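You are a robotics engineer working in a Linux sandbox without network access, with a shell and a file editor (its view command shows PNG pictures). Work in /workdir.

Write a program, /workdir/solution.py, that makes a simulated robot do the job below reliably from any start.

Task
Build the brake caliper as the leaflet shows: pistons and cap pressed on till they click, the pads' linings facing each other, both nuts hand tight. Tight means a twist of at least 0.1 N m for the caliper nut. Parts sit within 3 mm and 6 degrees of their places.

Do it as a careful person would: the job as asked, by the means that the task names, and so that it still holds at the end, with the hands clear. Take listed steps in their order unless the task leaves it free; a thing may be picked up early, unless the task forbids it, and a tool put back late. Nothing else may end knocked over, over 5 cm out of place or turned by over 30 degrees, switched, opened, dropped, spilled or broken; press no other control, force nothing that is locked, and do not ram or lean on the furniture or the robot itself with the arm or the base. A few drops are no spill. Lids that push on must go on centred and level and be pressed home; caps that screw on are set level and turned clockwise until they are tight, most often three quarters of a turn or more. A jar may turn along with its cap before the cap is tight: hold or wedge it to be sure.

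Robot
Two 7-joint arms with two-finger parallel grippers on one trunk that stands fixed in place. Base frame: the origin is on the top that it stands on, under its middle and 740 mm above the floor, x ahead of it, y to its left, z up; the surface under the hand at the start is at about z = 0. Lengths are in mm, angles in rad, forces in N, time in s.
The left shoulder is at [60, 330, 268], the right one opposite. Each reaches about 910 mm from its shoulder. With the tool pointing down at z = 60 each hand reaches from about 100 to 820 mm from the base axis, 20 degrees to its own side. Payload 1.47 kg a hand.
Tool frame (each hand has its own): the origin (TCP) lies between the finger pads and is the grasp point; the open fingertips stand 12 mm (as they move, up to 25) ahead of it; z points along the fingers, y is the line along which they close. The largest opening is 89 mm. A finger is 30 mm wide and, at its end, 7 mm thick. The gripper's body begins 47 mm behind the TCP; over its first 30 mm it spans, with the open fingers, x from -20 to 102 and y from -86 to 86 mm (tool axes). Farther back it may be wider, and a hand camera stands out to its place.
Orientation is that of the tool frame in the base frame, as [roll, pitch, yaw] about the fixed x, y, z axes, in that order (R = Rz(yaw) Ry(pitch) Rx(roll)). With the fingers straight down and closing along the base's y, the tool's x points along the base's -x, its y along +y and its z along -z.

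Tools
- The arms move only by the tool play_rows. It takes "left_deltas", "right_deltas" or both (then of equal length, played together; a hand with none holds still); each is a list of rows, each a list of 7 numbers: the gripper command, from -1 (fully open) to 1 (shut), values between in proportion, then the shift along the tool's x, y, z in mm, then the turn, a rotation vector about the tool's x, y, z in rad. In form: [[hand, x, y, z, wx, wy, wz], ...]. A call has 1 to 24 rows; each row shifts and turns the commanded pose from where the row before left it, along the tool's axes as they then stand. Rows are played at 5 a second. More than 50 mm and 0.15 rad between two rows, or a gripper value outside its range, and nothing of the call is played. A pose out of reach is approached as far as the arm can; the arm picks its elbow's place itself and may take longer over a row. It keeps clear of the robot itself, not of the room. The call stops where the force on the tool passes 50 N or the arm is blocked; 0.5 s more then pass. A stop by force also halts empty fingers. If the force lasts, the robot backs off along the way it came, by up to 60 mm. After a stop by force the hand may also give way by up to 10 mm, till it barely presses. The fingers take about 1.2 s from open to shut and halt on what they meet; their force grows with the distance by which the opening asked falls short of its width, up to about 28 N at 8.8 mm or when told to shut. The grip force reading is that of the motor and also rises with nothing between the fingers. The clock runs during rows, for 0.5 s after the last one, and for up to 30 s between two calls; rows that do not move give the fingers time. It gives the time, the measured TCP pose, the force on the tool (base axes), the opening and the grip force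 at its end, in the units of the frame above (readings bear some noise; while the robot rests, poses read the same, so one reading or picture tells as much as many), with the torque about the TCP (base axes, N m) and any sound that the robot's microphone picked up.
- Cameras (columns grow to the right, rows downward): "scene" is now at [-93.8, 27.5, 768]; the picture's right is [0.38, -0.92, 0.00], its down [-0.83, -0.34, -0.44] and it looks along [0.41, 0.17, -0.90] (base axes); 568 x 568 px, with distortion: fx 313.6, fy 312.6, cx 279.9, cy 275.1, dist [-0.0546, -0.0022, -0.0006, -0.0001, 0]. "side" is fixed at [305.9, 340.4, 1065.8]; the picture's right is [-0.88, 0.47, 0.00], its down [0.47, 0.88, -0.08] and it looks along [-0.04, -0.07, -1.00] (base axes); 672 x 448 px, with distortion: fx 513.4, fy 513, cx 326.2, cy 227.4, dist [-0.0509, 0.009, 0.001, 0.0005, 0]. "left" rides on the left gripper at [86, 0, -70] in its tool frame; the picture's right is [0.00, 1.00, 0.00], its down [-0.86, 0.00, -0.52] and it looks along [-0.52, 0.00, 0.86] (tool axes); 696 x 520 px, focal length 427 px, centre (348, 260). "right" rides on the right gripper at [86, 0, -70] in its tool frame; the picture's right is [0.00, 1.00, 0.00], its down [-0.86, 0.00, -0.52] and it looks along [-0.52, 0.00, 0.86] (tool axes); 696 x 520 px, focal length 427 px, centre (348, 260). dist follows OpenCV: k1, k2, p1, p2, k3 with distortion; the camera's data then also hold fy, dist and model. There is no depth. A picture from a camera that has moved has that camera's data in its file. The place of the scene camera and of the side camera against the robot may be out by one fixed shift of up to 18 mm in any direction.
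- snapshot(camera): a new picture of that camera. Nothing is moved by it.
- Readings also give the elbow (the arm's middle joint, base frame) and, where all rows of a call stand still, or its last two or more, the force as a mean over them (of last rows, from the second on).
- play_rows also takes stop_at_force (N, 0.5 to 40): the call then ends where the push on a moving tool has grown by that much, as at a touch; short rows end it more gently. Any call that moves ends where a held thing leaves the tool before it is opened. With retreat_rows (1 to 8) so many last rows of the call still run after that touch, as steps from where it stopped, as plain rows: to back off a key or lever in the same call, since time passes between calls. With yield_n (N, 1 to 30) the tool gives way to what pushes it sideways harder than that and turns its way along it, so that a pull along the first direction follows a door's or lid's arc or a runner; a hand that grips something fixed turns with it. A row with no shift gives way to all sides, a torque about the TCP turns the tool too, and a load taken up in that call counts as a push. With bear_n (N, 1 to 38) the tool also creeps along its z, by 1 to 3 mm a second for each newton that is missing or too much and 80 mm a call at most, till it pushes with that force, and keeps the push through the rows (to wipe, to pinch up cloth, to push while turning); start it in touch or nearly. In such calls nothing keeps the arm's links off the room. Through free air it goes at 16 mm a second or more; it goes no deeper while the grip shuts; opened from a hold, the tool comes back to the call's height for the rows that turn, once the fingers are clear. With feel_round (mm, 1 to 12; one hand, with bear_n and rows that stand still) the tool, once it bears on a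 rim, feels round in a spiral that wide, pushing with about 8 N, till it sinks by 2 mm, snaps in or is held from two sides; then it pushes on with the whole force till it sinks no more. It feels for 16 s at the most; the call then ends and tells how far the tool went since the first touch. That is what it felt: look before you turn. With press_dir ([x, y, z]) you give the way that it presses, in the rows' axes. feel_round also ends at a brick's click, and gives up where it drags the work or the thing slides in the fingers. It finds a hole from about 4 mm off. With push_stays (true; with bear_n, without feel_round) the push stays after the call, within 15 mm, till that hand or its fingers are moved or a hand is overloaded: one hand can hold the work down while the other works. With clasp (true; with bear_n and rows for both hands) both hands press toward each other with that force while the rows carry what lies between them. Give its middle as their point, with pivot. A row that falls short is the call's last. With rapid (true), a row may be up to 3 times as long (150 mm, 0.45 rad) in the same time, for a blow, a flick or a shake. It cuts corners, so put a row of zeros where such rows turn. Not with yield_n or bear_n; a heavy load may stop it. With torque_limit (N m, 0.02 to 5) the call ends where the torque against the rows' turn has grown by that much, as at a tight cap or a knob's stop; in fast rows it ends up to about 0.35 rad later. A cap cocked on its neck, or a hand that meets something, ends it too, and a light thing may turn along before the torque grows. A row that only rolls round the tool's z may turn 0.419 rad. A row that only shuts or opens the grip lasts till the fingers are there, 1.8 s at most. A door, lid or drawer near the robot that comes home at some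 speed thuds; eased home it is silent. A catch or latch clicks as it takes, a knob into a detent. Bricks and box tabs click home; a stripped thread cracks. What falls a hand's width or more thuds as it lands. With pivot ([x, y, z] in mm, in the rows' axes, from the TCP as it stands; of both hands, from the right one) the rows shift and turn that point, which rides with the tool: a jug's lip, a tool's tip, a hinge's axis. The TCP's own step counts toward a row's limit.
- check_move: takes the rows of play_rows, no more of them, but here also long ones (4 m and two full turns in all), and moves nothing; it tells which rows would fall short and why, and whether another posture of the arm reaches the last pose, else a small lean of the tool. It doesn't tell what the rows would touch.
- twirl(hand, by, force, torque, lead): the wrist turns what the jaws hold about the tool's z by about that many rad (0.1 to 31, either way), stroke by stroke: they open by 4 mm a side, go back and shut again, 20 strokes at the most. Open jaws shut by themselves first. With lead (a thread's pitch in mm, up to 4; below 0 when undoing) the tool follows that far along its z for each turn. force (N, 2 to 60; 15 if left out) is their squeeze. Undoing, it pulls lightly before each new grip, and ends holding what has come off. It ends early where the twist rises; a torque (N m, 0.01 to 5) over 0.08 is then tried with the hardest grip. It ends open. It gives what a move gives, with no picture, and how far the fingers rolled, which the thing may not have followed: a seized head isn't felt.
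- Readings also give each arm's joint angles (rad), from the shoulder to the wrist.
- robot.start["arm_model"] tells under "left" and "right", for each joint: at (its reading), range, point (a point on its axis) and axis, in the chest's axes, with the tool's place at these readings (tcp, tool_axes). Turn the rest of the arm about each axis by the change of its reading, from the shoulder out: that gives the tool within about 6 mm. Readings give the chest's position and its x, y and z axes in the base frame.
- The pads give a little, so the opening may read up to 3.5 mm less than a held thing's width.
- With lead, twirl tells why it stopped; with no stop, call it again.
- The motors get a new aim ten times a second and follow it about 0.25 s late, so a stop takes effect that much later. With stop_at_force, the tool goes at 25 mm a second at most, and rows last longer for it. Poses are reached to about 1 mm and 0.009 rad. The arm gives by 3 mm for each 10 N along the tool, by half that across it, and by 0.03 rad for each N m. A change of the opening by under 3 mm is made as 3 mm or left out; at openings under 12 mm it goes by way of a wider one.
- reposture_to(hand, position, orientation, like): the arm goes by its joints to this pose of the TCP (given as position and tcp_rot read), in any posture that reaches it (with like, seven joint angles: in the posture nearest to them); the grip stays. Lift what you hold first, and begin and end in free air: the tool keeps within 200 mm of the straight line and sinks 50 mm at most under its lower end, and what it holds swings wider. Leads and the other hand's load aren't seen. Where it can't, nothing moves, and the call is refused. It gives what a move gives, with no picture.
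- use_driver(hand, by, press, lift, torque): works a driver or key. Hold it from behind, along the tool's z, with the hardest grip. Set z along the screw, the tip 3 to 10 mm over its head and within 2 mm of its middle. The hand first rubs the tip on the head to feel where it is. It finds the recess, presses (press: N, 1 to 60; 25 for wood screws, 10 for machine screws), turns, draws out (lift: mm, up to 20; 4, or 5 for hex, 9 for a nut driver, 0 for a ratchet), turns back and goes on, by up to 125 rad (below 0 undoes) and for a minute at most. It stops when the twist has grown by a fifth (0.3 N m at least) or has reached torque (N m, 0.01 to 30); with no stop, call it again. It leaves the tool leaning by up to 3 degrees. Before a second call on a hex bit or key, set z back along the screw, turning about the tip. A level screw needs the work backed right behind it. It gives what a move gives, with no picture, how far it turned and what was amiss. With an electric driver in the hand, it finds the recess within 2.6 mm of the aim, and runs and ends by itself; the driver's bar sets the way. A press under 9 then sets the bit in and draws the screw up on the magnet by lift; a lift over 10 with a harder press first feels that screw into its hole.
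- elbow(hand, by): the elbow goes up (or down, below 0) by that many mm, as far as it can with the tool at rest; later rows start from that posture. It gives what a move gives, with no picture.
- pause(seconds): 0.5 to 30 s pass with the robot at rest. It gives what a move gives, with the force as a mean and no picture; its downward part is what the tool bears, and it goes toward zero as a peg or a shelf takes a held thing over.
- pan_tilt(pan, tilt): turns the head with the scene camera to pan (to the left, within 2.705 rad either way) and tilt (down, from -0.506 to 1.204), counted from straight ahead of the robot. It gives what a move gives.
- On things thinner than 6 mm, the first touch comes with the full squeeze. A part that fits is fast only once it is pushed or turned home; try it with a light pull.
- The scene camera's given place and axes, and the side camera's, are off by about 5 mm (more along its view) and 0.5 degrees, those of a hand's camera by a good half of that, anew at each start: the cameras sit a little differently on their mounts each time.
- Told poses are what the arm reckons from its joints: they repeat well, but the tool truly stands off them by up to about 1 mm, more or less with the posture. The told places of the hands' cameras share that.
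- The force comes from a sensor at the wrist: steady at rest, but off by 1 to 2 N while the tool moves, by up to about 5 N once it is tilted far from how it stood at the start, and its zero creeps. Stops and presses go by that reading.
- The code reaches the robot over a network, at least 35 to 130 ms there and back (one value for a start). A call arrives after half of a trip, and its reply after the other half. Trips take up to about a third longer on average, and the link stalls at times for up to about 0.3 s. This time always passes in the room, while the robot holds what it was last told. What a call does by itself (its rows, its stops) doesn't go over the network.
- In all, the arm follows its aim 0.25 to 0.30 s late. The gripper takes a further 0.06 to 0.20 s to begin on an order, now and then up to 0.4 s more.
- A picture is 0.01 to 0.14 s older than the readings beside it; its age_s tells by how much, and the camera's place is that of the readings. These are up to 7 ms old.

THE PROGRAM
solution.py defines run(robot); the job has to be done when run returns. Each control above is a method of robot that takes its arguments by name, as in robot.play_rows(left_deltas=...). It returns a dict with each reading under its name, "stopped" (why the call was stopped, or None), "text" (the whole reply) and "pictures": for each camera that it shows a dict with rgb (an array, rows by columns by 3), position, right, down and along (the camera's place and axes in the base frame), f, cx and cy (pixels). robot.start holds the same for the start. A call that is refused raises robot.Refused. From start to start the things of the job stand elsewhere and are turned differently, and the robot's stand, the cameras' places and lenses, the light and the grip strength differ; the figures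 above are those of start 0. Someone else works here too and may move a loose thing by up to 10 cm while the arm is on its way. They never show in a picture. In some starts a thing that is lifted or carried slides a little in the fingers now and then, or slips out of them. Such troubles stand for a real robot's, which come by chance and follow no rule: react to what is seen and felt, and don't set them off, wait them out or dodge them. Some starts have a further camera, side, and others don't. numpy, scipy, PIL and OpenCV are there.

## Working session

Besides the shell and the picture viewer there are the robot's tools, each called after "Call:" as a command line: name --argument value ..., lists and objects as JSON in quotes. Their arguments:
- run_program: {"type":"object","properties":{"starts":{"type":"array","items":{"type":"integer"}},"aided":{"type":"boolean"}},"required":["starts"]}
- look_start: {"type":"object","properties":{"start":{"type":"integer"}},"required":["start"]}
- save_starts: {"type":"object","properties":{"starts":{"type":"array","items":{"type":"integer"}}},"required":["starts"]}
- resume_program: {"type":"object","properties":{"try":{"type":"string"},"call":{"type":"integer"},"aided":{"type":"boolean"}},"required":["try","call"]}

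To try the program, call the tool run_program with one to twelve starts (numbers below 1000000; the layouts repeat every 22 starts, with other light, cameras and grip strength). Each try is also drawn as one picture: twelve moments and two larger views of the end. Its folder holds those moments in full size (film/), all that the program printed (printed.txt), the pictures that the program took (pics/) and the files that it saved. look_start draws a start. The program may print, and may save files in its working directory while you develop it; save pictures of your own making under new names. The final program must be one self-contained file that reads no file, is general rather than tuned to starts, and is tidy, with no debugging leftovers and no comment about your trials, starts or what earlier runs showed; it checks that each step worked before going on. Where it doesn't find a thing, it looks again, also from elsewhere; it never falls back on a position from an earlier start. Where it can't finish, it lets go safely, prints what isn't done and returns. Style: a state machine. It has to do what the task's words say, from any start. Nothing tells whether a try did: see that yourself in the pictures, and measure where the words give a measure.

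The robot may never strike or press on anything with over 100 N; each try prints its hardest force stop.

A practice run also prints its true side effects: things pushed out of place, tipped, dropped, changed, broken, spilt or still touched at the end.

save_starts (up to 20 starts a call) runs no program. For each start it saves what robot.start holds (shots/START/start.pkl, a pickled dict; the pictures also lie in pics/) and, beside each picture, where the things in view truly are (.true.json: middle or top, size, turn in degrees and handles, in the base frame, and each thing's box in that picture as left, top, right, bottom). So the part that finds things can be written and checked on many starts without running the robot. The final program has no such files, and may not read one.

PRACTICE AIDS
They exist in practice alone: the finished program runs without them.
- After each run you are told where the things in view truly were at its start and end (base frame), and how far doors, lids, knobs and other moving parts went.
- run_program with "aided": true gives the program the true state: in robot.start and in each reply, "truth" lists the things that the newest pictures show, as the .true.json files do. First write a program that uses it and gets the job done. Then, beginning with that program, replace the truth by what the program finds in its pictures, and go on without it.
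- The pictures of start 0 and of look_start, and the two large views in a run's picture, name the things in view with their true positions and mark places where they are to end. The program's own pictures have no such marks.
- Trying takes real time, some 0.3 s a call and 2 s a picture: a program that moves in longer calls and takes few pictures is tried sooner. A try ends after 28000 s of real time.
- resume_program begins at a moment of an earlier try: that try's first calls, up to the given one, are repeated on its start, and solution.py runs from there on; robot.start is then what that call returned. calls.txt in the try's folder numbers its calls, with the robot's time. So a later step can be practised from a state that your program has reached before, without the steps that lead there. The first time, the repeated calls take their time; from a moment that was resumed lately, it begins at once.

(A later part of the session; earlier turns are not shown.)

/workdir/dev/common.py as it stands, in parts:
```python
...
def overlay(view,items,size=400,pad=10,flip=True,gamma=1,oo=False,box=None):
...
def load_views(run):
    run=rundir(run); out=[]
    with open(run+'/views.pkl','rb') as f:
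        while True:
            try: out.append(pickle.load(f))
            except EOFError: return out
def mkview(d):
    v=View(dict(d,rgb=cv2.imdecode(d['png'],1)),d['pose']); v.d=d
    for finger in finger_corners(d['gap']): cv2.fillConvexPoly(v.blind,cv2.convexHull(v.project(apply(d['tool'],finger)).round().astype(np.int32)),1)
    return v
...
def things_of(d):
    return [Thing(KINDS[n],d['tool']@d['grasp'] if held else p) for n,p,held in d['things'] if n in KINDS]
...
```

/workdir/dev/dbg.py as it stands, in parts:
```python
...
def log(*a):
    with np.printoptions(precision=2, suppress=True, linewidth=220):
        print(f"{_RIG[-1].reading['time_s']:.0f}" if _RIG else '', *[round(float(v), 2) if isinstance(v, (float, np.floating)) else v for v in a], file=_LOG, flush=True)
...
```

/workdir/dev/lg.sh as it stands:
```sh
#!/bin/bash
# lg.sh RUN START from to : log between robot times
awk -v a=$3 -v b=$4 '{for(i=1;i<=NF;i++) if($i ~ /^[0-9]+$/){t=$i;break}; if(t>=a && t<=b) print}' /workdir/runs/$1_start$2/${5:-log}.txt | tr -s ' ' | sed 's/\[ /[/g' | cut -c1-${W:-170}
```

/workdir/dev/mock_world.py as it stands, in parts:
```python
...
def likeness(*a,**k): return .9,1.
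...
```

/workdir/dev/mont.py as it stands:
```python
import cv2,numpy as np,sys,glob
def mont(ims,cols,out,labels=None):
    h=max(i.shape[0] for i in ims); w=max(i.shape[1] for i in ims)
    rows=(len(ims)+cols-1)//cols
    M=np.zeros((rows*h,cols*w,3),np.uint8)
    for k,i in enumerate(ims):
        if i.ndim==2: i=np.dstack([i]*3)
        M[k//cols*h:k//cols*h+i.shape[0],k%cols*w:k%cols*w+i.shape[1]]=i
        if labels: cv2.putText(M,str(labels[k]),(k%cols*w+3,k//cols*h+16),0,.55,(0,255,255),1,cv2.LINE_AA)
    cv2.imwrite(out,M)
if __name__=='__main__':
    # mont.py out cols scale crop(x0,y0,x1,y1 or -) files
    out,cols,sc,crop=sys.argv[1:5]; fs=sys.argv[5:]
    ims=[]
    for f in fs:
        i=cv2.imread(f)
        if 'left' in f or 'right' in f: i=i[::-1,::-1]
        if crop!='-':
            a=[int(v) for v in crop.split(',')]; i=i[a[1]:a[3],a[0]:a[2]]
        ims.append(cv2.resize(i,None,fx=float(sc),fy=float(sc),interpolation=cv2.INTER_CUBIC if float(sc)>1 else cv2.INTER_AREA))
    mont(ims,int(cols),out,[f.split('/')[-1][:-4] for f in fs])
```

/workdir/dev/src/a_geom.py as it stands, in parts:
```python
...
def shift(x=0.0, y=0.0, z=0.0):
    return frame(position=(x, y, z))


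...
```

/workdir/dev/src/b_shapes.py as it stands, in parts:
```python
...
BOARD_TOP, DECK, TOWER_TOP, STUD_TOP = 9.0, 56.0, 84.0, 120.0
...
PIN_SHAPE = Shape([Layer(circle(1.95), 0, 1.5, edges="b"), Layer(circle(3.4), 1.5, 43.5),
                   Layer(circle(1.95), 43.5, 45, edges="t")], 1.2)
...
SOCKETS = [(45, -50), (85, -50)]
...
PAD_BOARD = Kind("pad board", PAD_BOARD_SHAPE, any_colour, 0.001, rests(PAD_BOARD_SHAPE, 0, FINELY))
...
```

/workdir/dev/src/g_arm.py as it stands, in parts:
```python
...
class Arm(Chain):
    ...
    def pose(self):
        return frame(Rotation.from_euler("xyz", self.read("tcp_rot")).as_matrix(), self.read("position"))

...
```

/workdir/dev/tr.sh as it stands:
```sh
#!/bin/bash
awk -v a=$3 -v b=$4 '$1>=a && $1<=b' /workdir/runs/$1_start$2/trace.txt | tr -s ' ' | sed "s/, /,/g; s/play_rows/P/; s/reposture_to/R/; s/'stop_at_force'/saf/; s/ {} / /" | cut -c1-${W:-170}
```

Call:
run_program --starts '[264,266,267,269,271,273,274,276,277,278,279,284]' --aided true

```text
start 264: the program ran to its end; ended at 1551 s after 673 calls; force stops 0; side effects: none; picture: runs/029_start264/film.png
truly, at the start (base frame, mm): caliper body middle [264.0, 190.0, 60.0], turned 180.0 degrees; pad pin middle [172.0, 382.0, 32.0], turned -94.0 degrees; brake pad middle [276.0, 474.0, 23.0], turned -94.0 degrees; pad pin middle [169.0, 342.0, 32.0], turned -94.0 degrees; brake pad middle [267.0, 364.0, 23.0], turned 86.0 degrees; outer caliper half middle [206.0, 65.0, 30.0], turned 12.0 degrees; brake piston middle [182.0, 502.0, 20.0], turned -94.0 degrees; caliper nut middle [168.0, -97.0, 15.0], turned 120.0 degrees; brake piston middle [177.0, 439.0, 20.0], turned -94.0 degrees; caliper nut middle [139.0, -24.0,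 8.0], turned 58.0 degrees; bleed nipple cap middle [222.0, -85.0, 16.0], turned 9.0 degrees; orange t-shirt middle [467.0, -47.0, 44.0], its own corners (two of the hem, then the upper outer ends) [[373.0, -56.0, 4.0], [477.0, -28.0, 2.0], [386.0, -176.0, 12.0], [398.0, 12.0, 1.0]], the middle of its top edge [577.0, -80.0, 5.0], 12% lying open; brake caliper leaflet middle [503.0, 331.0, 133.0], turned -95.0 degrees; caliper parts board middle [242.0, -28.0, 9.0], turned -107.0 degrees; brake pad board middle [226.0, 423.0, 12.0], turned -94.0 degrees
truly, at the end (base frame, mm): caliper body middle [264.0, 190.0, 60.0], turned 180.0 degrees; pad pin middle [238.0, 169.0, 61.0], turned 108.0 degrees; brake pad middle [264.0, 188.0, 65.0], turned -180.0 degrees; pad pin middle [290.0, 170.0, 61.0], turned -173.0 degrees; brake pad middle [264.0, 188.0, 74.0], turned 0.0 degrees; outer caliper half middle [264.0, 191.0, 102.0], turned 0.0 degrees; brake piston middle [246.0, 196.0, 49.0], turned 180.0 degrees; caliper nut middle [207.0, 190.0, 112.0], turned 107.0 degrees; brake piston middle [283.0, 196.0, 49.0], turned -92.0 degrees; caliper nut middle [321.0, 190.0, 112.0], turned -87.0 degrees; bleed nipple cap middle [265.0, 191.0, 119.0], turned 16.0 degrees; orange t-shirt middle [467.0, -47.0, 44.0], its own corners (two of the hem, then the upper outer ends) [[373.0, -56.0, 4.0], [477.0, -28.0, 2.0], [386.0, -177.0, 12.0], [398.0, 12.0, 1.0]], the middle of its top edge [577.0, -80.0, 5.0], 12% lying open
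Setback: the left arm falls short
Setback: the left arm falls short
Setback: the left arm falls short
The caliper is built.

start 266: the program ran to its end; ended at 1415 s after 640 calls; force stops 0; side effects: none; picture: runs/029_start266/film.png
truly, at the start (base frame, mm): caliper body middle [219.0, 175.0, 60.0], turned 3.0 degrees; brake pad middle [271.0, 490.0, 23.0], turned -90.0 degrees; brake pad middle [271.0, 380.0, 23.0], turned 90.0 degrees; outer caliper half middle [144.0, -98.0, 27.0], turned 138.0 degrees; brake piston middle [215.0, 481.0, 20.0], turned 3.0 degrees; caliper nut middle [325.0, -2.0, 6.0], turned -113.0 degrees; brake piston middle [211.0, 386.0, 20.0], turned -103.0 degrees; caliper nut middle [213.0, 60.0, 15.0], turned -139.0 degrees; bleed nipple cap middle [188.0, -9.0, 16.0], turned 85.0 degrees; orange t-shirt middle [467.0, -48.0, 44.0], its own corners (two of the hem, then the upper outer ends) [[373.0, -56.0, 4.0], [477.0, -29.0, 2.0], [386.0, -177.0, 12.0], [398.0, 12.0, 1.0]], the middle of its top edge [577.0, -80.0, 5.0], 12% lying open; brake caliper leaflet middle [472.0, 314.0, 133.0], turned -100.0 degrees; caliper parts board middle [225.0, -15.0, 9.0], turned -90.0 degrees
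truly, at the end (base frame, mm): caliper body middle [219.0, 175.0, 60.0], turned 3.0 degrees; brake pad middle [220.0, 178.0, 65.0], turned 3.0 degrees; brake pad middle [219.0, 178.0, 74.0], turned -177.0 degrees; outer caliper half middle [220.0, 176.0, 102.0], turned -177.0 degrees; brake piston middle [201.0, 169.0, 49.0], turned -26.0 degrees; caliper nut middle [162.0, 173.0, 112.0], turned -69.0 degrees; brake piston middle [238.0, 170.0, 49.0], turned -104.0 degrees; caliper nut middle [276.0, 178.0, 112.0], turned -144.0 degrees; bleed nipple cap middle [220.0, 176.0, 119.0], turned 108.0 degrees; orange t-shirt middle [467.0, -48.0, 44.0], its own corners (two of the hem, then the upper outer ends) [[373.0, -56.0, 4.0], [477.0, -29.0, 2.0], [386.0, -177.0, 12.0], [398.0, 12.0, 1.0]], the middle of its top edge [577.0, -80.0, 5.0], 12% lying open
Setback: the left arm falls short
Setback: the left arm falls short
Setback: the right arm falls short
The caliper is built.

start 267: the program ran to its end; ended at 1760 s after 833 calls; force stops 2, the hardest at 71 N; side effects: none; picture: runs/029_start267/film.png
truly, at the start (base frame, mm): caliper body middle [193.0, 3.0, 60.0], turned -110.0 degrees; brake pad middle [271.0, 290.0, 23.0], turned -90.0 degrees; brake pad middle [271.0, 180.0, 23.0], turned 90.0 degrees; outer caliper half middle [268.0, -350.0, 25.0], turned -49.0 degrees; brake piston middle [175.0, 310.0, 20.0], turned -90.0 degrees; caliper nut middle [275.0, -245.0, 15.0], turned -55.0 degrees; brake piston middle [175.0, 247.0, 20.0], turned -90.0 degrees; caliper nut middle [210.0, -222.0, 15.0], turned 60.0 degrees; bleed nipple cap middle [144.0, -263.0, 16.0], turned -13.0 degrees; brake caliper leaflet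 middle [493.0, 97.0, 133.0], turned -91.0 degrees; brake pad board middle [225.0, 235.0, 12.0], turned -90.0 degrees; orange t-shirt middle [467.0, -248.0, 44.0], its own corners (two of the hem, then the upper outer ends) [[373.0, -256.0, 4.0], [477.0, -229.0, 2.0], [386.0, -377.0, 12.0], [398.0, -188.0, 1.0]], the middle of its top edge [577.0, -280.0, 5.0], 12% lying open; caliper parts board middle [224.0, -235.0, 9.0], turned -94.0 degrees
truly, at the end (base frame, mm): caliper body middle [193.0, 3.0, 60.0], turned -109.0 degrees; brake pad middle [195.0, 2.0, 65.0], turned -109.0 degrees; pad pin middle [203.0, -28.0, 61.0], turned -109.0 degrees; brake pad middle [195.0, 3.0, 74.0], turned 71.0 degrees; outer caliper half middle [193.0, 3.0, 102.0], turned 70.0 degrees; brake piston middle [181.0, -12.0, 49.0], turned 171.0 degrees; caliper nut middle [174.0, -51.0, 112.0], turned -47.0 degrees; brake piston middle [193.0, 23.0, 49.0], turned -130.0 degrees; caliper nut middle [212.0, 57.0, 112.0], turned 30.0 degrees; bleed nipple cap middle [193.0, 3.0, 119.0], turned -124.0 degrees; orange t-shirt middle [467.0, -248.0, 44.0], its own corners (two of the hem, then the upper outer ends) [[373.0, -256.0, 4.0], [477.0, -229.0, 2.0], [386.0, -377.0, 12.0], [398.0, -188.0, 1.0]], the middle of its top edge [577.0, -280.0, 5.0], 12% lying open; caliper parts board middle [224.0, -235.0, 9.0], turned -94.0 degrees
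Setback: the left arm falls short
Setback: stopped in row 1 (right hand): the force on the tool passed its limit at 50 N (the readings are from after the stop); the commanded pose is now the measured one
Setback: the right arm falls short
Setback: the right arm falls short
Setback: the outer half is not where it was
Setback: the right arm falls short
The caliper is built.

start 269: the program ran to its end; ended at 2434 s after 1048 calls; force stops 0; side effects: none; picture: runs/029_start269/film.png
truly, at the start (base frame, mm): caliper body middle [192.0, 202.0, 60.0], turned -77.0 degrees; brake pad middle [271.0, 490.0, 23.0], turned -90.0 degrees; brake pad middle [271.0, 380.0, 23.0], turned 90.0 degrees; outer caliper half middle [266.0, 26.0, 35.0], turned -179.0 degrees; brake piston middle [175.0, 510.0, 20.0], turned -90.0 degrees; caliper nut middle [156.0, -16.0, 15.0], turned 63.0 degrees; brake piston middle [208.0, 462.0, 20.0], turned -167.0 degrees; caliper nut middle [126.0, -91.0, 6.0], turned -92.0 degrees; bleed nipple cap middle [217.0, -55.0, 16.0], turned -31.0 degrees; orange t-shirt middle [467.0, -48.0, 44.0], its own corners (two of the hem, then the upper outer ends) [[373.0, -56.0, 4.0], [477.0, -29.0, 2.0], [386.0, -177.0, 12.0], [398.0, 12.0, 1.0]], the middle of its top edge [577.0, -80.0, 5.0], 12% lying open; caliper parts board middle [225.0, -15.0, 9.0], turned -90.0 degrees; brake caliper leaflet middle [465.0, 373.0, 133.0], turned -99.0 degrees; brake pad board middle [225.0, 435.0, 12.0], turned -90.0 degrees
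truly, at the end (base frame, mm): caliper body middle [193.0, 203.0, 60.0], turned -76.0 degrees; brake pad middle [195.0, 203.0, 65.0], turned -76.0 degrees; brake pad middle [195.0, 204.0, 74.0], turned 104.0 degrees; outer caliper half middle [193.0, 202.0, 102.0], turned 104.0 degrees; brake piston middle [191.0, 183.0, 49.0], turned -91.0 degrees; caliper nut middle [206.0, 147.0, 112.0], turned 17.0 degrees; brake piston middle [182.0, 219.0, 49.0], turned -76.0 degrees; caliper nut middle [179.0, 258.0, 112.0], turned -161.0 degrees; bleed nipple cap middle [193.0, 203.0, 119.0], turned -51.0 degrees; orange t-shirt middle [467.0, -48.0, 44.0], its own corners (two of the hem, then the upper outer ends) [[373.0, -56.0, 4.0], [477.0, -29.0, 2.0], [386.0, -177.0, 12.0], [398.0, 12.0, 1.0]], the middle of its top edge [577.0, -80.0, 5.0], 12% lying open
Setback: the left arm falls short
Setback: the right arm falls short
Setback: the pin is not where it was
Setback: the pin is not where it was
Setback: no way to take the pin
Setback: the pin is not where it was
Setback: the nut is not fast
Setback: the nut is not fast
Setback: the body is not where it was
Setback: the left arm falls short
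The caliper is built.

start 271: the program ran to its end; ended at 1439 s after 634 calls; force stops 0; side effects: none; picture: runs/029_start271/film.png
truly, at the start (base frame, mm): caliper body middle [209.0, 5.0, 60.0], turned -98.0 degrees; pad pin middle [174.0, 192.0, 32.0], turned -94.0 degrees; brake pad middle [276.0, 285.0, 23.0], turned -94.0 degrees; pad pin middle [171.0, 152.0, 32.0], turned -94.0 degrees; brake pad middle [269.0, 175.0, 23.0], turned 86.0 degrees; outer caliper half middle [277.0, -308.0, 27.0], turned -2.0 degrees; brake piston middle [182.0, 311.0, 20.0], turned -94.0 degrees; caliper nut middle [125.0, -156.0, 6.0], turned 110.0 degrees; brake piston middle [178.0, 248.0, 20.0], turned -94.0 degrees; caliper nut middle [153.0, -304.0, 15.0], turned 163.0 degrees; bleed nipple cap middle [212.0, -155.0, 16.0], turned -56.0 degrees; brake caliper leaflet middle [492.0, 153.0, 133.0], turned -98.0 degrees; orange t-shirt middle [467.0, -248.0, 44.0], its own corners (two of the hem, then the upper outer ends) [[373.0, -256.0, 4.0], [477.0, -229.0, 2.0], [386.0, -377.0, 12.0], [398.0, -188.0, 1.0]], the middle of its top edge [577.0, -280.0, 5.0], 12% lying open; brake pad board middle [227.0, 233.0, 12.0], turned -94.0 degrees
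truly, at the end (base frame, mm): caliper body middle [209.0, 5.0, 60.0], turned -98.0 degrees; pad pin middle [233.0, 28.0, 61.0], turned -176.0 degrees; brake pad middle [211.0, 4.0, 65.0], turned -98.0 degrees; pad pin middle [226.0, -24.0, 61.0], turned -127.0 degrees; brake pad middle [212.0, 4.0, 74.0], turned 82.0 degrees; outer caliper half middle [210.0, 4.0, 102.0], turned 82.0 degrees; brake piston middle [201.0, -13.0, 49.0], turned -147.0 degrees; caliper nut middle [201.0, -52.0, 112.0], turned 26.0 degrees; brake piston middle [206.0, 24.0, 49.0], turned -99.0 degrees; caliper nut middle [218.0, 61.0, 112.0], turned 85.0 degrees; bleed nipple cap middle [210.0, 4.0, 119.0], turned -74.0 degrees; orange t-shirt middle [467.0, -248.0, 44.0], its own corners (two of the hem, then the upper outer ends) [[373.0, -256.0, 4.0], [477.0, -229.0, 2.0], [386.0, -377.0, 12.0], [398.0, -188.0, 1.0]], the middle of its top edge [577.0, -280.0, 5.0], 12% lying open; caliper parts board middle [225.0, -215.0, 9.0], turned -90.0 degrees
Setback: the right arm falls short
Setback: the right arm falls short
Setback: the left arm falls short
The caliper is built.

start 273: the program ran to its end; ended at 1594 s after 739 calls; force stops 0; side effects: none; picture: runs/029_start273/film.png
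truly, at the start (base frame, mm): caliper body middle [212.0, 12.0, 60.0], turned 175.0 degrees; pad pin middle [225.0, 240.0, 32.0], turned -90.0 degrees; brake pad middle [321.0, 340.0, 23.0], turned -90.0 degrees; pad pin middle [225.0, 200.0, 32.0], turned -90.0 degrees; brake pad middle [321.0, 230.0, 23.0], turned 90.0 degrees; outer caliper half middle [304.0, -275.0, 25.0], turned 145.0 degrees; brake piston middle [225.0, 360.0, 20.0], turned -90.0 degrees; caliper nut middle [243.0, -274.0, 8.0], turned 83.0 degrees; brake piston middle [258.0, 278.0, 20.0], turned 90.0 degrees; caliper nut middle [206.0, -153.0, 15.0], turned 133.0 degrees; bleed nipple cap middle [177.0, -251.0, 7.0], turned 49.0 degrees; brake caliper leaflet middle [535.0, 135.0, 133.0], turned -88.0 degrees; orange t-shirt middle [517.0, -197.0, 44.0], its own corners (two of the hem, then the upper outer ends) [[423.0, -206.0, 4.0], [527.0, -178.0, 2.0], [436.0, -326.0, 12.0], [448.0, -138.0, 1.0]], the middle of its top edge [627.0, -230.0, 5.0], 12% lying open; caliper parts board middle [285.0, -165.0, 9.0], turned -89.0 degrees; brake pad board middle [275.0, 285.0, 12.0], turned -90.0 degrees
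truly, at the end (base frame, mm): caliper body middle [212.0, 13.0, 60.0], turned 175.0 degrees; pad pin middle [184.0, -5.0, 61.0], turned -108.0 degrees; brake pad middle [212.0, 11.0, 65.0], turned 175.0 degrees; pad pin middle [236.0, -10.0, 61.0], turned -63.0 degrees; brake pad middle [212.0, 10.0, 74.0], turned -5.0 degrees; outer caliper half middle [212.0, 12.0, 102.0], turned 175.0 degrees; brake piston middle [195.0, 21.0, 49.0], turned 176.0 degrees; caliper nut middle [269.0, 8.0, 112.0], turned -47.0 degrees; brake piston middle [231.0, 17.0, 49.0], turned 78.0 degrees; caliper nut middle [156.0, 18.0, 112.0], turned 88.0 degrees; bleed nipple cap middle [212.0, 12.0, 119.0], turned 16.0 degrees; orange t-shirt middle [517.0, -197.0, 44.0], its own corners (two of the hem, then the upper outer ends) [[423.0, -206.0, 4.0], [527.0, -178.0, 2.0], [436.0, -326.0, 12.0], [448.0, -138.0, 1.0]], the middle of its top edge [627.0, -230.0, 5.0], 12% lying open; caliper parts board middle [285.0, -165.0, 9.0], turned -89.0 degrees
Setback: the right arm falls short
Setback: the right arm falls short
Setback: it found no way there; nothing moved
Setback: the left arm falls short
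The caliper is built.

start 274: the program ran to its end; ended at 1823 s after 787 calls; force stops 0; side effects: none; picture: runs/029_start274/film.png
truly, at the start (base frame, mm): caliper body middle [146.0, 178.0, 60.0], turned 3.0 degrees; pad pin middle [175.0, 390.0, 32.0], turned -90.0 degrees; brake pad middle [271.0, 490.0, 23.0], turned -90.0 degrees; pad pin middle [175.0, 350.0, 32.0], turned -90.0 degrees; brake pad middle [271.0, 380.0, 23.0], turned 90.0 degrees; outer caliper half middle [284.0, 27.0, 36.0], turned 55.0 degrees; brake piston middle [175.0, 510.0, 20.0], turned -90.0 degrees; caliper nut middle [194.0, -105.0, 15.0], turned -40.0 degrees; brake piston middle [175.0, 447.0, 20.0], turned -90.0 degrees; caliper nut middle [136.0, -102.0, 8.0], turned -85.0 degrees; bleed nipple cap middle [150.0, -12.0, 16.0], turned -142.0 degrees; orange t-shirt middle [467.0, -48.0, 44.0], its own corners (two of the hem, then the upper outer ends) [[373.0, -56.0, 4.0], [477.0, -29.0, 2.0], [386.0, -177.0, 12.0], [398.0, 12.0, 1.0]], the middle of its top edge [577.0, -80.0, 5.0], 12% lying open; brake caliper leaflet middle [468.0, 316.0, 133.0], turned -90.0 degrees; caliper parts board middle [229.0, -6.0, 9.0], turned -82.0 degrees
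truly, at the end (base frame, mm): caliper body middle [146.0, 177.0, 60.0], turned 4.0 degrees; pad pin middle [170.0, 199.0, 61.0], turned -129.0 degrees; brake pad middle [146.0, 179.0, 65.0], turned 4.0 degrees; pad pin middle [118.0, 196.0, 61.0], turned 132.0 degrees; brake pad middle [145.0, 179.0, 74.0], turned -176.0 degrees; outer caliper half middle [145.0, 177.0, 102.0], turned 3.0 degrees; brake piston middle [165.0, 172.0, 49.0], turned -140.0 degrees; caliper nut middle [203.0, 181.0, 112.0], turned -8.0 degrees; brake piston middle [128.0, 170.0, 49.0], turned -133.0 degrees; caliper nut middle [89.0, 173.0, 112.0], turned -157.0 degrees; bleed nipple cap middle [145.0, 177.0, 119.0], turned -101.0 degrees; orange t-shirt middle [468.0, -48.0, 43.0], its own corners (two of the hem, then the upper outer ends) [[369.0, -55.0, 2.0], [477.0, -29.0, 2.0], [387.0, -178.0, 12.0], [398.0, 13.0, 1.0]], the middle of its top edge [577.0, -80.0, 5.0], 12% lying open
Setback: the right arm falls short
Setback: the right arm falls short
Setback: the right arm falls short
The caliper is built.

start 276: the program ran to its end; ended at 2345 s after 1104 calls; force stops 0; side effects: none; picture: runs/029_start276/film.png
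truly, at the start (base frame, mm): caliper body middle [191.0, -88.0, 60.0], turned -89.0 degrees; pad pin middle [175.0, 90.0, 32.0], turned -90.0 degrees; brake pad middle [271.0, 190.0, 23.0], turned -90.0 degrees; pad pin middle [175.0, 50.0, 32.0], turned -90.0 degrees; brake pad middle [271.0, 80.0, 23.0], turned 90.0 degrees; outer caliper half middle [289.0, -364.0, 34.0], turned 83.0 degrees; brake piston middle [175.0, 210.0, 20.0], turned -90.0 degrees; caliper nut middle [156.0, -221.0, 15.0], turned -51.0 degrees; brake piston middle [175.0, 147.0, 20.0], turned -90.0 degrees; caliper nut middle [133.0, -254.0, 8.0], turned 0.0 degrees; bleed nipple cap middle [212.0, -369.0, 16.0], turned 87.0 degrees; brake caliper leaflet middle [486.0, -12.0, 133.0], turned -87.0 degrees; brake pad board middle [225.0, 135.0, 12.0], turned -90.0 degrees; orange t-shirt middle [467.0, -348.0, 44.0], its own corners (two of the hem, then the upper outer ends) [[373.0, -356.0, 4.0], [477.0, -329.0, 2.0], [386.0, -477.0, 12.0], [398.0, -288.0, 1.0]], the middle of its top edge [577.0, -380.0, 5.0], 12% lying open; caliper parts board middle [233.0, -312.0, 9.0], turned -95.0 degrees
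truly, at the end (base frame, mm): caliper body middle [191.0, -88.0, 60.0], turned -89.0 degrees; pad pin middle [213.0, -113.0, 61.0], turned 16.0 degrees; brake pad middle [193.0, -88.0, 65.0], turned -89.0 degrees; pad pin middle [211.0, -62.0, 61.0], turned 0.0 degrees; brake pad middle [194.0, -88.0, 74.0], turned 91.0 degrees; outer caliper half middle [191.0, -88.0, 102.0], turned 91.0 degrees; brake piston middle [185.0, -106.0, 49.0], turned -30.0 degrees; caliper nut middle [192.0, -145.0, 112.0], turned 93.0 degrees; brake piston middle [185.0, -69.0, 49.0], turned -51.0 degrees; caliper nut middle [190.0, -31.0, 112.0], turned -9.0 degrees; bleed nipple cap middle [191.0, -88.0, 119.0], turned 85.0 degrees; orange t-shirt middle [467.0, -348.0, 44.0], its own corners (two of the hem, then the upper outer ends) [[373.0, -356.0, 4.0], [477.0, -329.0, 2.0], [386.0, -477.0, 12.0], [398.0, -288.0, 1.0]], the middle of its top edge [577.0, -380.0, 5.0], 12% lying open; caliper parts board middle [233.0, -312.0, 9.0], turned -95.0 degrees; brake caliper leaflet middle [486.0, -12.0, 133.0], turned -87.0 degrees
Setback: the right arm falls short
Setback: the right arm falls short
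Setback: the left arm falls short
Setback: the nut is not where it was
Setback: the fingers missed the nut
Setback: the fingers missed the nut
Setback: the fingers missed the nut
Setback: it found no way there; nothing moved
Setback: the left arm falls short
The caliper is built.

start 277: the program ran to its end; ended at 1404 s after 648 calls; force stops 1, the hardest at 56 N; side effects: none; picture: runs/029_start277/film.png
truly, at the start (base frame, mm): caliper body middle [213.0, -36.0, 60.0], turned -87.0 degrees; pad pin middle [230.0, 136.0, 32.0], turned -90.0 degrees; brake pad middle [326.0, 237.0, 23.0], turned -90.0 degrees; brake pad middle [326.0, 127.0, 23.0], turned 90.0 degrees; outer caliper half middle [286.0, -331.0, 33.0], turned 178.0 degrees; brake piston middle [229.0, 256.0, 20.0], turned -90.0 degrees; caliper nut middle [252.0, -213.0, 15.0], turned 127.0 degrees; brake piston middle [264.0, 206.0, 20.0], turned 78.0 degrees; caliper nut middle [259.0, -285.0, 15.0], turned 115.0 degrees; bleed nipple cap middle [204.0, -270.0, 16.0], turned -122.0 degrees; brake caliper leaflet middle [556.0, 43.0, 133.0], turned -92.0 degrees; brake pad board middle [279.0, 181.0, 12.0], turned -90.0 degrees; orange t-shirt middle [517.0, -298.0, 44.0], its own corners (two of the hem, then the upper outer ends) [[423.0, -306.0, 4.0], [527.0, -279.0, 2.0], [436.0, -427.0, 12.0], [448.0, -238.0, 1.0]], the middle of its top edge [627.0, -330.0, 5.0], 12% lying open; caliper parts board middle [271.0, -278.0, 9.0], turned -87.0 degrees
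truly, at the end (base frame, mm): caliper body middle [214.0, -36.0, 60.0], turned -89.0 degrees; pad pin middle [234.0, -9.0, 61.0], turned -55.0 degrees; brake pad middle [217.0, -36.0, 65.0], turned -88.0 degrees; pad pin middle [235.0, -61.0, 61.0], turned -61.0 degrees; brake pad middle [217.0, -35.0, 74.0], turned 91.0 degrees; outer caliper half middle [214.0, -36.0, 102.0], turned -89.0 degrees; brake piston middle [209.0, -54.0, 49.0], turned 18.0 degrees; caliper nut middle [213.0, 21.0, 112.0], turned 79.0 degrees; brake piston middle [208.0, -17.0, 49.0], turned 178.0 degrees; caliper nut middle [216.0, -93.0, 112.0], turned 94.0 degrees; bleed nipple cap middle [214.0, -36.0, 119.0], turned -140.0 degrees; orange t-shirt middle [517.0, -298.0, 44.0], its own corners (two of the hem, then the upper outer ends) [[423.0, -306.0, 4.0], [527.0, -279.0, 2.0], [436.0, -427.0, 12.0], [448.0, -238.0, 1.0]], the middle of its top edge [627.0, -330.0, 5.0], 12% lying open; caliper parts board middle [271.0, -278.0, 9.0], turned -87.0 degrees
Setback: the right arm falls short
Setback: the right arm falls short
Setback: the left arm falls short
The caliper is built.

start 278: the program ran to its end; ended at 1285 s after 562 calls; force stops 0; side effects: none; picture: runs/029_start278/film.png
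truly, at the start (base frame, mm): caliper body middle [314.0, 103.0, 60.0], turned -12.0 degrees; pad pin middle [275.0, 290.0, 32.0], turned -90.0 degrees; brake pad middle [371.0, 390.0, 23.0], turned -90.0 degrees; pad pin middle [275.0, 250.0, 32.0], turned -90.0 degrees; brake pad middle [371.0, 280.0, 23.0], turned 90.0 degrees; outer caliper half middle [237.0, -196.0, 27.0], turned 143.0 degrees; brake piston middle [275.0, 410.0, 20.0], turned -90.0 degrees; caliper nut middle [321.0, -220.0, 10.0], turned -88.0 degrees; brake piston middle [275.0, 347.0, 20.0], turned -90.0 degrees; caliper nut middle [274.0, -29.0, 15.0], turned 147.0 degrees; bleed nipple cap middle [412.0, -197.0, 16.0], turned 72.0 degrees; brake caliper leaflet middle [555.0, 216.0, 133.0], turned -91.0 degrees; caliper parts board middle [325.0, -116.0, 9.0], turned -91.0 degrees; brake pad board middle [325.0, 335.0, 12.0], turned -90.0 degrees; orange t-shirt middle [567.0, -147.0, 44.0], its own corners (two of the hem, then the upper outer ends) [[473.0, -156.0, 4.0], [577.0, -128.0, 2.0], [486.0, -276.0, 12.0], [498.0, -88.0, 1.0]], the middle of its top edge [677.0, -180.0, 5.0], 12% lying open
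truly, at the end (base frame, mm): caliper body middle [314.0, 102.0, 60.0], turned -12.0 degrees; pad pin middle [293.0, 128.0, 61.0], turned -162.0 degrees; brake pad middle [314.0, 105.0, 65.0], turned -12.0 degrees; pad pin middle [343.0, 117.0, 61.0], turned -90.0 degrees; brake pad middle [315.0, 104.0, 74.0], turned 168.0 degrees; outer caliper half middle [314.0, 103.0, 102.0], turned 167.0 degrees; brake piston middle [295.0, 101.0, 49.0], turned -150.0 degrees; caliper nut middle [258.0, 114.0, 112.0], turned 36.0 degrees; brake piston middle [331.0, 93.0, 49.0], turned -134.0 degrees; caliper nut middle [370.0, 91.0, 112.0], turned 157.0 degrees; bleed nipple cap middle [314.0, 103.0, 119.0], turned 121.0 degrees; caliper parts board middle [325.0, -116.0, 9.0], turned -91.0 degrees; orange t-shirt middle [567.0, -147.0, 44.0], its own corners (two of the hem, then the upper outer ends) [[473.0, -156.0, 4.0], [577.0, -128.0, 2.0], [486.0, -276.0, 12.0], [498.0, -88.0, 1.0]], the middle of its top edge [677.0, -180.0, 5.0], 12% lying open
Setback: the right arm falls short
Setback: the left arm falls short
The caliper is built.

start 279: the program ran to its end; ended at 1475 s after 642 calls; force stops 0; side effects: none; picture: runs/029_start279/film.png
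truly, at the start (base frame, mm): caliper body middle [255.0, 225.0, 60.0], turned -180.0 degrees; pad pin middle [175.0, 379.0, 32.0], turned -91.0 degrees; brake pad middle [273.0, 477.0, 23.0], turned -91.0 degrees; pad pin middle [174.0, 339.0, 32.0], turned -91.0 degrees; brake pad middle [271.0, 367.0, 23.0], turned 89.0 degrees; outer caliper half middle [254.0, 23.0, 36.0], turned -103.0 degrees; brake piston middle [177.0, 498.0, 20.0], turned -91.0 degrees; caliper nut middle [186.0, -117.0, 6.0], turned 102.0 degrees; brake piston middle [176.0, 436.0, 20.0], turned -91.0 degrees; caliper nut middle [131.0, -119.0, 6.0], turned -74.0 degrees; bleed nipple cap middle [186.0, 21.0, 16.0], turned -131.0 degrees; orange t-shirt middle [467.0, -48.0, 44.0], its own corners (two of the hem, then the upper outer ends) [[373.0, -56.0, 4.0], [477.0, -29.0, 2.0], [386.0, -177.0, 12.0], [398.0, 12.0, 1.0]], the middle of its top edge [577.0, -80.0, 5.0], 12% lying open; brake caliper leaflet middle [508.0, 287.0, 133.0], turned -90.0 degrees; caliper parts board middle [215.0, 32.0, 9.0], turned -103.0 degrees
truly, at the end (base frame, mm): caliper body middle [255.0, 225.0, 60.0], turned -180.0 degrees; pad pin middle [229.0, 205.0, 61.0], turned -175.0 degrees; brake pad middle [255.0, 223.0, 65.0], turned 180.0 degrees; pad pin middle [281.0, 205.0, 61.0], turned -57.0 degrees; brake pad middle [256.0, 223.0, 74.0], turned 0.0 degrees; outer caliper half middle [255.0, 225.0, 102.0], turned 0.0 degrees; brake piston middle [273.0, 231.0, 49.0], turned 141.0 degrees; caliper nut middle [312.0, 225.0, 112.0], turned 156.0 degrees; brake piston middle [236.0, 231.0, 49.0], turned -59.0 degrees; caliper nut middle [198.0, 225.0, 112.0], turned -88.0 degrees; bleed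 nipple cap middle [256.0, 225.0, 119.0], turned -123.0 degrees; orange t-shirt middle [467.0, -48.0, 44.0], its own corners (two of the hem, then the upper outer ends) [[373.0, -56.0, 4.0], [477.0, -29.0, 2.0], [386.0, -177.0, 12.0], [398.0, 12.0, 1.0]], the middle of its top edge [577.0, -80.0, 5.0], 12% lying open
Setback: the left arm falls short
Setback: the left arm falls short
Setback: the left arm falls short
The caliper is built.

start 284: the program ran to its end; ended at 1638 s after 754 calls; force stops 2, the hardest at 89 N; side effects: none; picture: runs/029_start284/film.png
truly, at the start (base frame, mm): caliper body middle [176.0, 15.0, 60.0], turned -86.0 degrees; pad pin middle [175.0, 190.0, 32.0], turned -90.0 degrees; brake pad middle [271.0, 290.0, 23.0], turned -90.0 degrees; pad pin middle [175.0, 150.0, 32.0], turned -90.0 degrees; brake pad middle [271.0, 180.0, 23.0], turned 90.0 degrees; outer caliper half middle [259.0, -280.0, 34.0], turned -155.0 degrees; brake piston middle [175.0, 310.0, 20.0], turned -90.0 degrees; caliper nut middle [153.0, -226.0, 15.0], turned 2.0 degrees; brake piston middle [144.0, 228.0, 20.0], turned 24.0 degrees; caliper nut middle [179.0, -135.0, 15.0], turned -18.0 degrees; bleed nipple cap middle [161.0, -178.0, 16.0], turned -41.0 degrees; brake caliper leaflet middle [483.0, 75.0, 133.0], turned -87.0 degrees; brake pad board middle [225.0, 235.0, 12.0], turned -90.0 degrees; orange t-shirt middle [467.0, -248.0, 44.0], its own corners (two of the hem, then the upper outer ends) [[373.0, -256.0, 4.0], [477.0, -229.0, 2.0], [386.0, -377.0, 12.0], [398.0, -188.0, 1.0]], the middle of its top edge [577.0, -280.0, 5.0], 12% lying open; caliper parts board middle [239.0, -232.0, 9.0], turned -99.0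 degrees
truly, at the end (base frame, mm): caliper body middle [176.0, 15.0, 60.0], turned -86.0 degrees; pad pin middle [196.0, 42.0, 61.0], turned -115.0 degrees; brake pad middle [178.0, 15.0, 65.0], turned -86.0 degrees; pad pin middle [199.0, -10.0, 61.0], turned -86.0 degrees; brake pad middle [179.0, 15.0, 74.0], turned 94.0 degrees; outer caliper half middle [176.0, 15.0, 102.0], turned 94.0 degrees; brake piston middle [172.0, -4.0, 49.0], turned -139.0 degrees; caliper nut middle [173.0, 72.0, 112.0], turned -128.0 degrees; brake piston middle [169.0, 33.0, 49.0], turned -68.0 degrees; caliper nut middle [180.0, -42.0, 112.0], turned -39.0 degrees; bleed nipple cap middle [176.0, 15.0, 119.0], turned -58.0 degrees; orange t-shirt middle [467.0, -248.0, 44.0], its own corners (two of the hem, then the upper outer ends) [[373.0, -256.0, 4.0], [477.0, -229.0, 2.0], [386.0, -377.0, 12.0], [398.0, -188.0, 1.0]], the middle of its top edge [577.0, -280.0, 5.0], 12% lying open; caliper parts board middle [239.0, -232.0, 9.0], turned -99.0 degrees
Setback: the right arm falls short
Setback: stopped in row 1 (right hand): the force on the tool passed its limit at 50 N (the readings are from after the stop); the commanded pose is now the measured one
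Setback: the right arm falls short
Setback: the left arm falls short
The caliper is built.
```

```bash
cd /workdir; cp solution.py dev/solution_029.py; grep -h '!!' runs/029_start*/log.txt | grep short | awk '{print $(NF-5)}' | sort | uniq -c; for s in 267 277 284; do echo == $s; grep -B1 -A1 "passed its limit" runs/029_start$s/trace.txt | tr -s ' ' | sed "s/'press_dir'[^}]*//; s/, /,/g; s/(the readings are from after the stop)//; s/the force on the tool passed its//" | cut -c1-280; done
```

```text
      1 insert
     35 press
      1 recover
      2 release
== 267
337.3 play_rows right {'stop_at_force': 4} [192.7,22.7,90.3] F [0.6,-1.0,0.2] M [0.07,0.09,-0.01] gap 31.6 28.0 stopped in row 8 (right hand): TOUCH 
340.0 play_rows right {'bear_n': 8,'feel_round': 5,} [193.4,21.8,81.3] F [0.3,-2.2,1.1] M [0.19,0.07,0.0] gap 31.6 28.6 stopped in row 10 (right hand):  limit at 71 N  {'the right tool went since the first touch': [0.5,-0.8,-8.8]}
340.8 play_rows right {} [193.0,21.7,81.1] F [0.2,-1.2,0.2] M [0.15,0.01,-0.02] gap 31.3 27.8 stopped in row 1 (right hand):  limit at 50 N  
342.9 play_rows right {} [192.9,21.7,131.2] F [0.3,-0.7,-1.1] M [0.11,0.04,-0.02] gap 31.3 27.0 
== 277
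161.6 play_rows right {'stop_at_force': 4} [207.5,-55.8,88.2] F [0.2,0.2,-0.7] M [-0.09,0.07,0.0] gap 31.9 27.8 stopped in row 7 (right hand): TOUCH 
163.1 play_rows right {'bear_n': 8,'feel_round': 5,} [207.2,-56.2,81.1] F [0.2,0.2,-0.2] M [-0.01,0.03,0.0] gap 31.9 27.9 stopped in row 5 (right hand):  limit at 56 N  
163.9 play_rows right {} [207.1,-56.1,82.7] F [0.4,0.0,-0.6] M [0.01,0.06,0.0] gap 31.9 28.3 
== 284
356.6 play_rows right {'stop_at_force': 4} [169.3,33.0,89.3] F [1.1,-0.5,-0.6] M [-0.05,0.11,0.01] gap 32.0 27.5 stopped in row 8 (right hand): TOUCH 
359.1 play_rows right {'bear_n': 8,'feel_round': 5,} [169.3,31.5,82.0] F [0.4,-0.2,-1.0] M [0.05,0.06,0.01] gap 31.7 28.0 stopped in row 10 (right hand):  limit at 89 N  {'the right tool went since the first touch': [0.0,-1.2,-7.0]}
359.9 play_rows right {} [169.3,30.6,81.7] F [0.7,1.0,-1.4] M [0.03,0.11,0.01] gap 31.7 27.8 stopped in row 1 (right hand):  limit at 50 N  
361.9 play_rows right {} [168.3,31.1,131.8] F [0.4,0.1,-1.2] M [-0.01,0.08,0.02] gap 31.7 28.1 
```

```bash
cd /workdir; grep -h '!!' runs/029_start278/log.txt | cut -c1-80; W=200 dev/tr.sh 029 278 125 175 | grep -A1 -B1 bear_n | cut -c1-190; grep '!!' runs/029_start*/log.txt | grep short | grep -v press | cut -c1-110
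```

```text
167 !! press Setback('the right arm falls short')
320 !! press Setback('the left arm falls short')
160.9 P right {saf: 4} [330.9,93.2,85.5] F [-0.5,0.0,0.5] M [-0.01,-0.07,0.01] gap 0.0 21.9 stopped in row 17 (right hand): TOUCH 
162.9 P right {'bear_n': 12} [331.0,93.6,85.2] F [-3.9,-3.7,11.7] M [-0.11,0.03,0.0] gap 0.0 22.3 
163.7 P right {'bear_n': 12} [331.0,93.6,85.2] F [-2.1,-2.8,10.9] M [-0.1,0.01,0.0] gap 0.0 22.3 
165.5 P right {'bear_n': 22} [330.7,93.5,84.4] F [-5.3,-7.6,21.0] M [-0.21,0.07,0.01] gap 0.0 21.7 {'heard': 'snap'}
167.3 P right [330.5,92.2,122.6] F [-0.4,0.0,-0.2] M [0.0,-0.06,0.0] gap 0.0 22.9 
runs/029_start267/log.txt:362 !! release Setback('the right arm falls short')
runs/029_start267/log.txt:362 !! recover Setback('the right arm falls short')
runs/029_start276/log.txt:494 !! release Setback('the left arm falls short')
runs/029_start276/log.txt:494 !! insert Setback('the left arm falls short')
```

```bash
cd /workdir; W=200 dev/tr.sh 029 267 355 364; W=150 dev/lg.sh 029 267 340 365;  W=260 dev/tr.sh 029 276 470 495 | sed "s/'press_dir'[^}]*//"; W=130 dev/lg.sh 029 269 380 1100 | grep -v "body\|recover\|survey"; W=900 dev/lg.sh 029 269 0 1100 | grep survey | grep -o "pin\[[^]]*\][0-9.]*" | tr '\n' ' '
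```

```text
357.6 P right {saf: 4} [174.6,249.1,46.2] F [0.3,-1.2,-0.4] M [0.07,0.04,-0.02] gap 31.3 28.1 stopped in row 20 (right hand): TOUCH 
359.0 P right {saf: 4} [174.6,249.0,46.1] F [0.2,-0.8,-0.2] M [0.05,0.03,-0.02] gap 31.3 27.7 stopped in row 3 (right hand): TOUCH 
360.2 P right [174.6,249.1,46.1] F [0.2,-0.5,-0.4] M [0.07,0.04,-0.02] gap 45.5 0.1 
361.8 P right [174.9,249.6,77.3] F [0.3,-0.8,-0.2] M [0.11,0.05,-0.02] gap 45.5 0.1 
362.8 P right [174.9,249.6,77.2] F [0.2,-0.8,-0.3] M [0.1,0.05,-0.02] gap 51.6 0.1 
363.7 P right [174.9,249.6,77.2] F [0.3,-0.8,-0.4] M [0.11,0.06,-0.02] gap 51.6 0.1 
341 !! insert Setback('stopped in row 1 (right hand): the force on the tool passed its limit at 50 N (the readings are from after the stop); the comma
351 grasp [-0.02 -0.01 -1.12 -0.09 -4.04 0.01] 0.78 SLID
v25 359 release [-0.3 -0.28 2.24 0.06 0.14 0.15] F [0.2 -0.8 -0.2]
362 !! release Setback('the right arm falls short')
362 !! recover Setback('the right arm falls short')
364 == recover piston cpu0
470.4 P left [211.5,-113.9,115.3] F [0.5,0.8,0.1] M [-0.11,0.07,0.02] gap 6.8 27.5 
472.5 P left {saf: 4} [211.7,-113.9,109.4] F [0.5,1.1,0.2] M [-0.12,0.07,0.02] gap 6.8 27.8 stopped in row 8 (left hand): TOUCH 
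490.7 P left {'bear_n': 8,'feel_round': 5,} [210.4,-113.1,91.8] F [10.0,-3.9,4.9] M [-0.27,-0.24,0.01] gap 6.8 27.5 {'the left tool went since the first touch': [-1.4,0.8,-1.2]}
492.3 P left [210.6,-113.0,91.7] F [0.6,0.7,0.3] M [-0.1,0.09,0.01] gap 14.8 0.0 
494.1 P left [202.7,-110.5,136.3] F [0.5,0.5,0.1] M [-0.07,0.07,0.01] gap 14.8 0.1 
495.0 P left [202.8,-110.9,136.7] F [0.4,0.7,0.3] M [-0.09,0.07,0.01] gap 20.8 0.0 
418 !! press Setback('the right arm falls short')
512 pinned piston [0.02 -0.25 -0.16] tilt 0.86 0.84
512 == check piston cpu2
v34 v35 539 pinned pin [13.77 -17.33 0.42] tilt 92.24 0.39
539 !! inspect Setback('the pin is not where it was')
v42 v43 630 pinned pin [-7.1 -29.01 -4.85] tilt 119.49 0.27
630 !! inspect Setback('the pin is not where it was')
v50 v51 739 pinned pin [-0.03 -0.49 -0.09] tilt 1.17 0.88
739 == inspect pin cpu2 [174.34 389.37 31.43] tilt 1.17 score 0.88
v52 765 == pick pin cpu8 left [24. 0. 52.72] lean 20.21 gap 6.8 27.4 q6 1.71 
771 grasp [0.02 -0.02 0.67 0.04 1.12 -0.06] 0.69 
774 grasp [-0. -0.04 -0.19 -0.08 -0.22 0.12] 0.66 
796 release [1.54 2.21 -1.58 -2.85 0.64 -165.47] F [2.4 6.1 9.6]
799 == insert pin cpu1 q6 1.15
810 pinned pin [-0.87 -0.42 0.09] tilt 0.83 0.7
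810 == check pin cpu2
v57 v58 819 pinned pin [15.9 7.72 -5.59] tilt 105.12 0.6
819 == inspect pin cpu3 [155.45 350.61 6.8 ] tilt 89.41 score 0.6
819 !! pick Setback('no way to take the pin')
v65 v66 918 pinned pin [-21.56 28.62 -7.1 ] tilt 88.98 0.25
918 !! inspect Setback('the pin is not where it was')
v73 v74 1028 pinned pin [1.03 0.52 1.4 ] tilt 1.09 0.8
1028 == inspect pin cpu3 [174.21 350.43 32.92] tilt 1.1 score 0.8
v75 1058 == pick pin cpu11 left [2. -0. 52.72] lean 19.74 gap 6.8 27.2 q6 1.61 
1063 grasp [-0.03 0.03 0.16 0.36 -1.24 -0.49] 0.66 
1066 grasp [-0.01 -0.02 -0.08 0.06 -0.38 -0.08] 0.57 
1079 release [1.03 0.05 0.52 -0.85 1.44 0.79] F [-0.8 -0.7 -0.5]
1082 == insert pin cpu2 q6 1.31
1090 pinned pin [0.27 -0.19 -0.09] tilt 0.33 0.72
1090 == check pin cpu2
v80 v81 1100 pinned lining up [0.05 -0.02 -0.32] tilt 1.23 0.8
1100 == inspect lining up cpu4 [270.25 492.1 21.93] tilt 0.0 score 0.8
pin[172, 389, 31]0.79 pin[145, 337, 12]0.63 pin[202, 327, 12]0.57 pin[245, -28, 13]0.57 pin[253, -30, 12]0.58 pin[202, 327, 12]0.54 pin[196, 369, 12]0.55 pin[202, 327, 12]0.55 pin[172, 389, 32]0.87 pin[138, 341, 12]0.59 pin[217, 182, 61]0.88 pin[181, 373, 31]0.68 pin[216, 182, 61]0.88 pin[172, 349, 32]0.60 
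```

```bash
cd /workdir/dev; cat > t.py <<'EOF'
from common import *
import re
for s in (269,266,264,274,279,271):
  V=load_views((29,s)); L=[l for l in open(f'/workdir/runs/029_start{s}/log.txt') if '== survey' in l]; ims=[]; out=[]
  for l in L[:5]:
    ids=[int(x) for x in re.findall(r'v(\d+) ',l[:40])]; views=[mkview(V[i]) for i in ids]
    T=things_of(V[ids[-1]+1]); b=[t for t in T if t.kind is PAD_BOARD][0]
    for so in SOCKETS:
        P=b.pose@shift(*so,BOARD_TOP)
        out.append(' '.join(f"{a:.2f}/{c:.1f}" for a,c in [likeness(v,PIN_SHAPE,P,[b]) for v in views] if c))
    if s==269: ims.append(overlay(views[2],[(PIN_SHAPE,b.pose@shift(*so,BOARD_TOP)) for so in SOCKETS],300,30))
  print(s,' | '.join(out))
  if ims: mont(ims[:4],4,'/workdir/v/a.png')
EOF
python3 t.py
```

```text
269 0.84/1.0 0.64/0.3 | 0.80/1.0 0.18/1.0 | 0.78/1.0 0.33/1.0 | 0.68/1.0 0.27/1.0 | 0.81/1.0 0.20/1.0 | 0.56/1.0 0.13/1.0 | 0.82/1.0 0.27/1.0 | 0.59/1.0 0.22/1.0 | 0.87/1.0 | 0.47/1.0
266 0.92/1.0 0.85/0.3 | 0.92/1.0 0.56/1.0 | 0.88/1.0 0.81/1.0 | 0.66/1.0 0.71/1.0 | 0.88/1.0 0.78/1.0 | 0.68/1.0 0.68/1.0 | 0.14/1.0 0.01/1.0 | 0.09/1.0 0.02/1.0
264 0.83/1.0 0.87/0.4 | 0.59/1.0 0.59/1.0 | 0.81/1.0 0.85/1.0 | 0.57/1.0 0.60/1.0 | 0.79/1.0 0.86/1.0 | 0.52/1.0 0.66/1.0 | 0.24/1.0 0.02/1.0 | 0.14/1.0 0.16/1.0
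274 0.92/1.0 0.75/0.3 | 0.84/1.0 0.57/1.0 | 0.87/1.0 0.80/1.0 | 0.74/1.0 0.81/1.0 | 0.82/1.0 0.75/1.0 | 0.70/1.0 0.81/1.0 | 0.17/1.0 0.01/1.0 | 0.14/1.0 0.04/1.0
279 0.83/1.0 0.58/0.7 | 0.62/1.0 0.45/1.0 | 0.84/1.0 0.72/1.0 | 0.68/1.0 0.50/1.0 | 0.87/1.0 0.71/1.0 | 0.68/1.0 0.62/1.0 | 0.16/1.0 0.02/1.0 | 0.13/1.0 0.07/1.0
271 0.69/1.0 0.83/1.0 | 0.69/0.3 0.83/1.0 | 0.20/1.0 0.87/1.0 | 0.21/1.0 0.87/1.0 | 0.30/1.0 0.88/1.0 | 0.45/1.0 0.86/1.0 | 0.05/1.0 0.10/1.0 | 0.07/1.0 0.07/1.0
```

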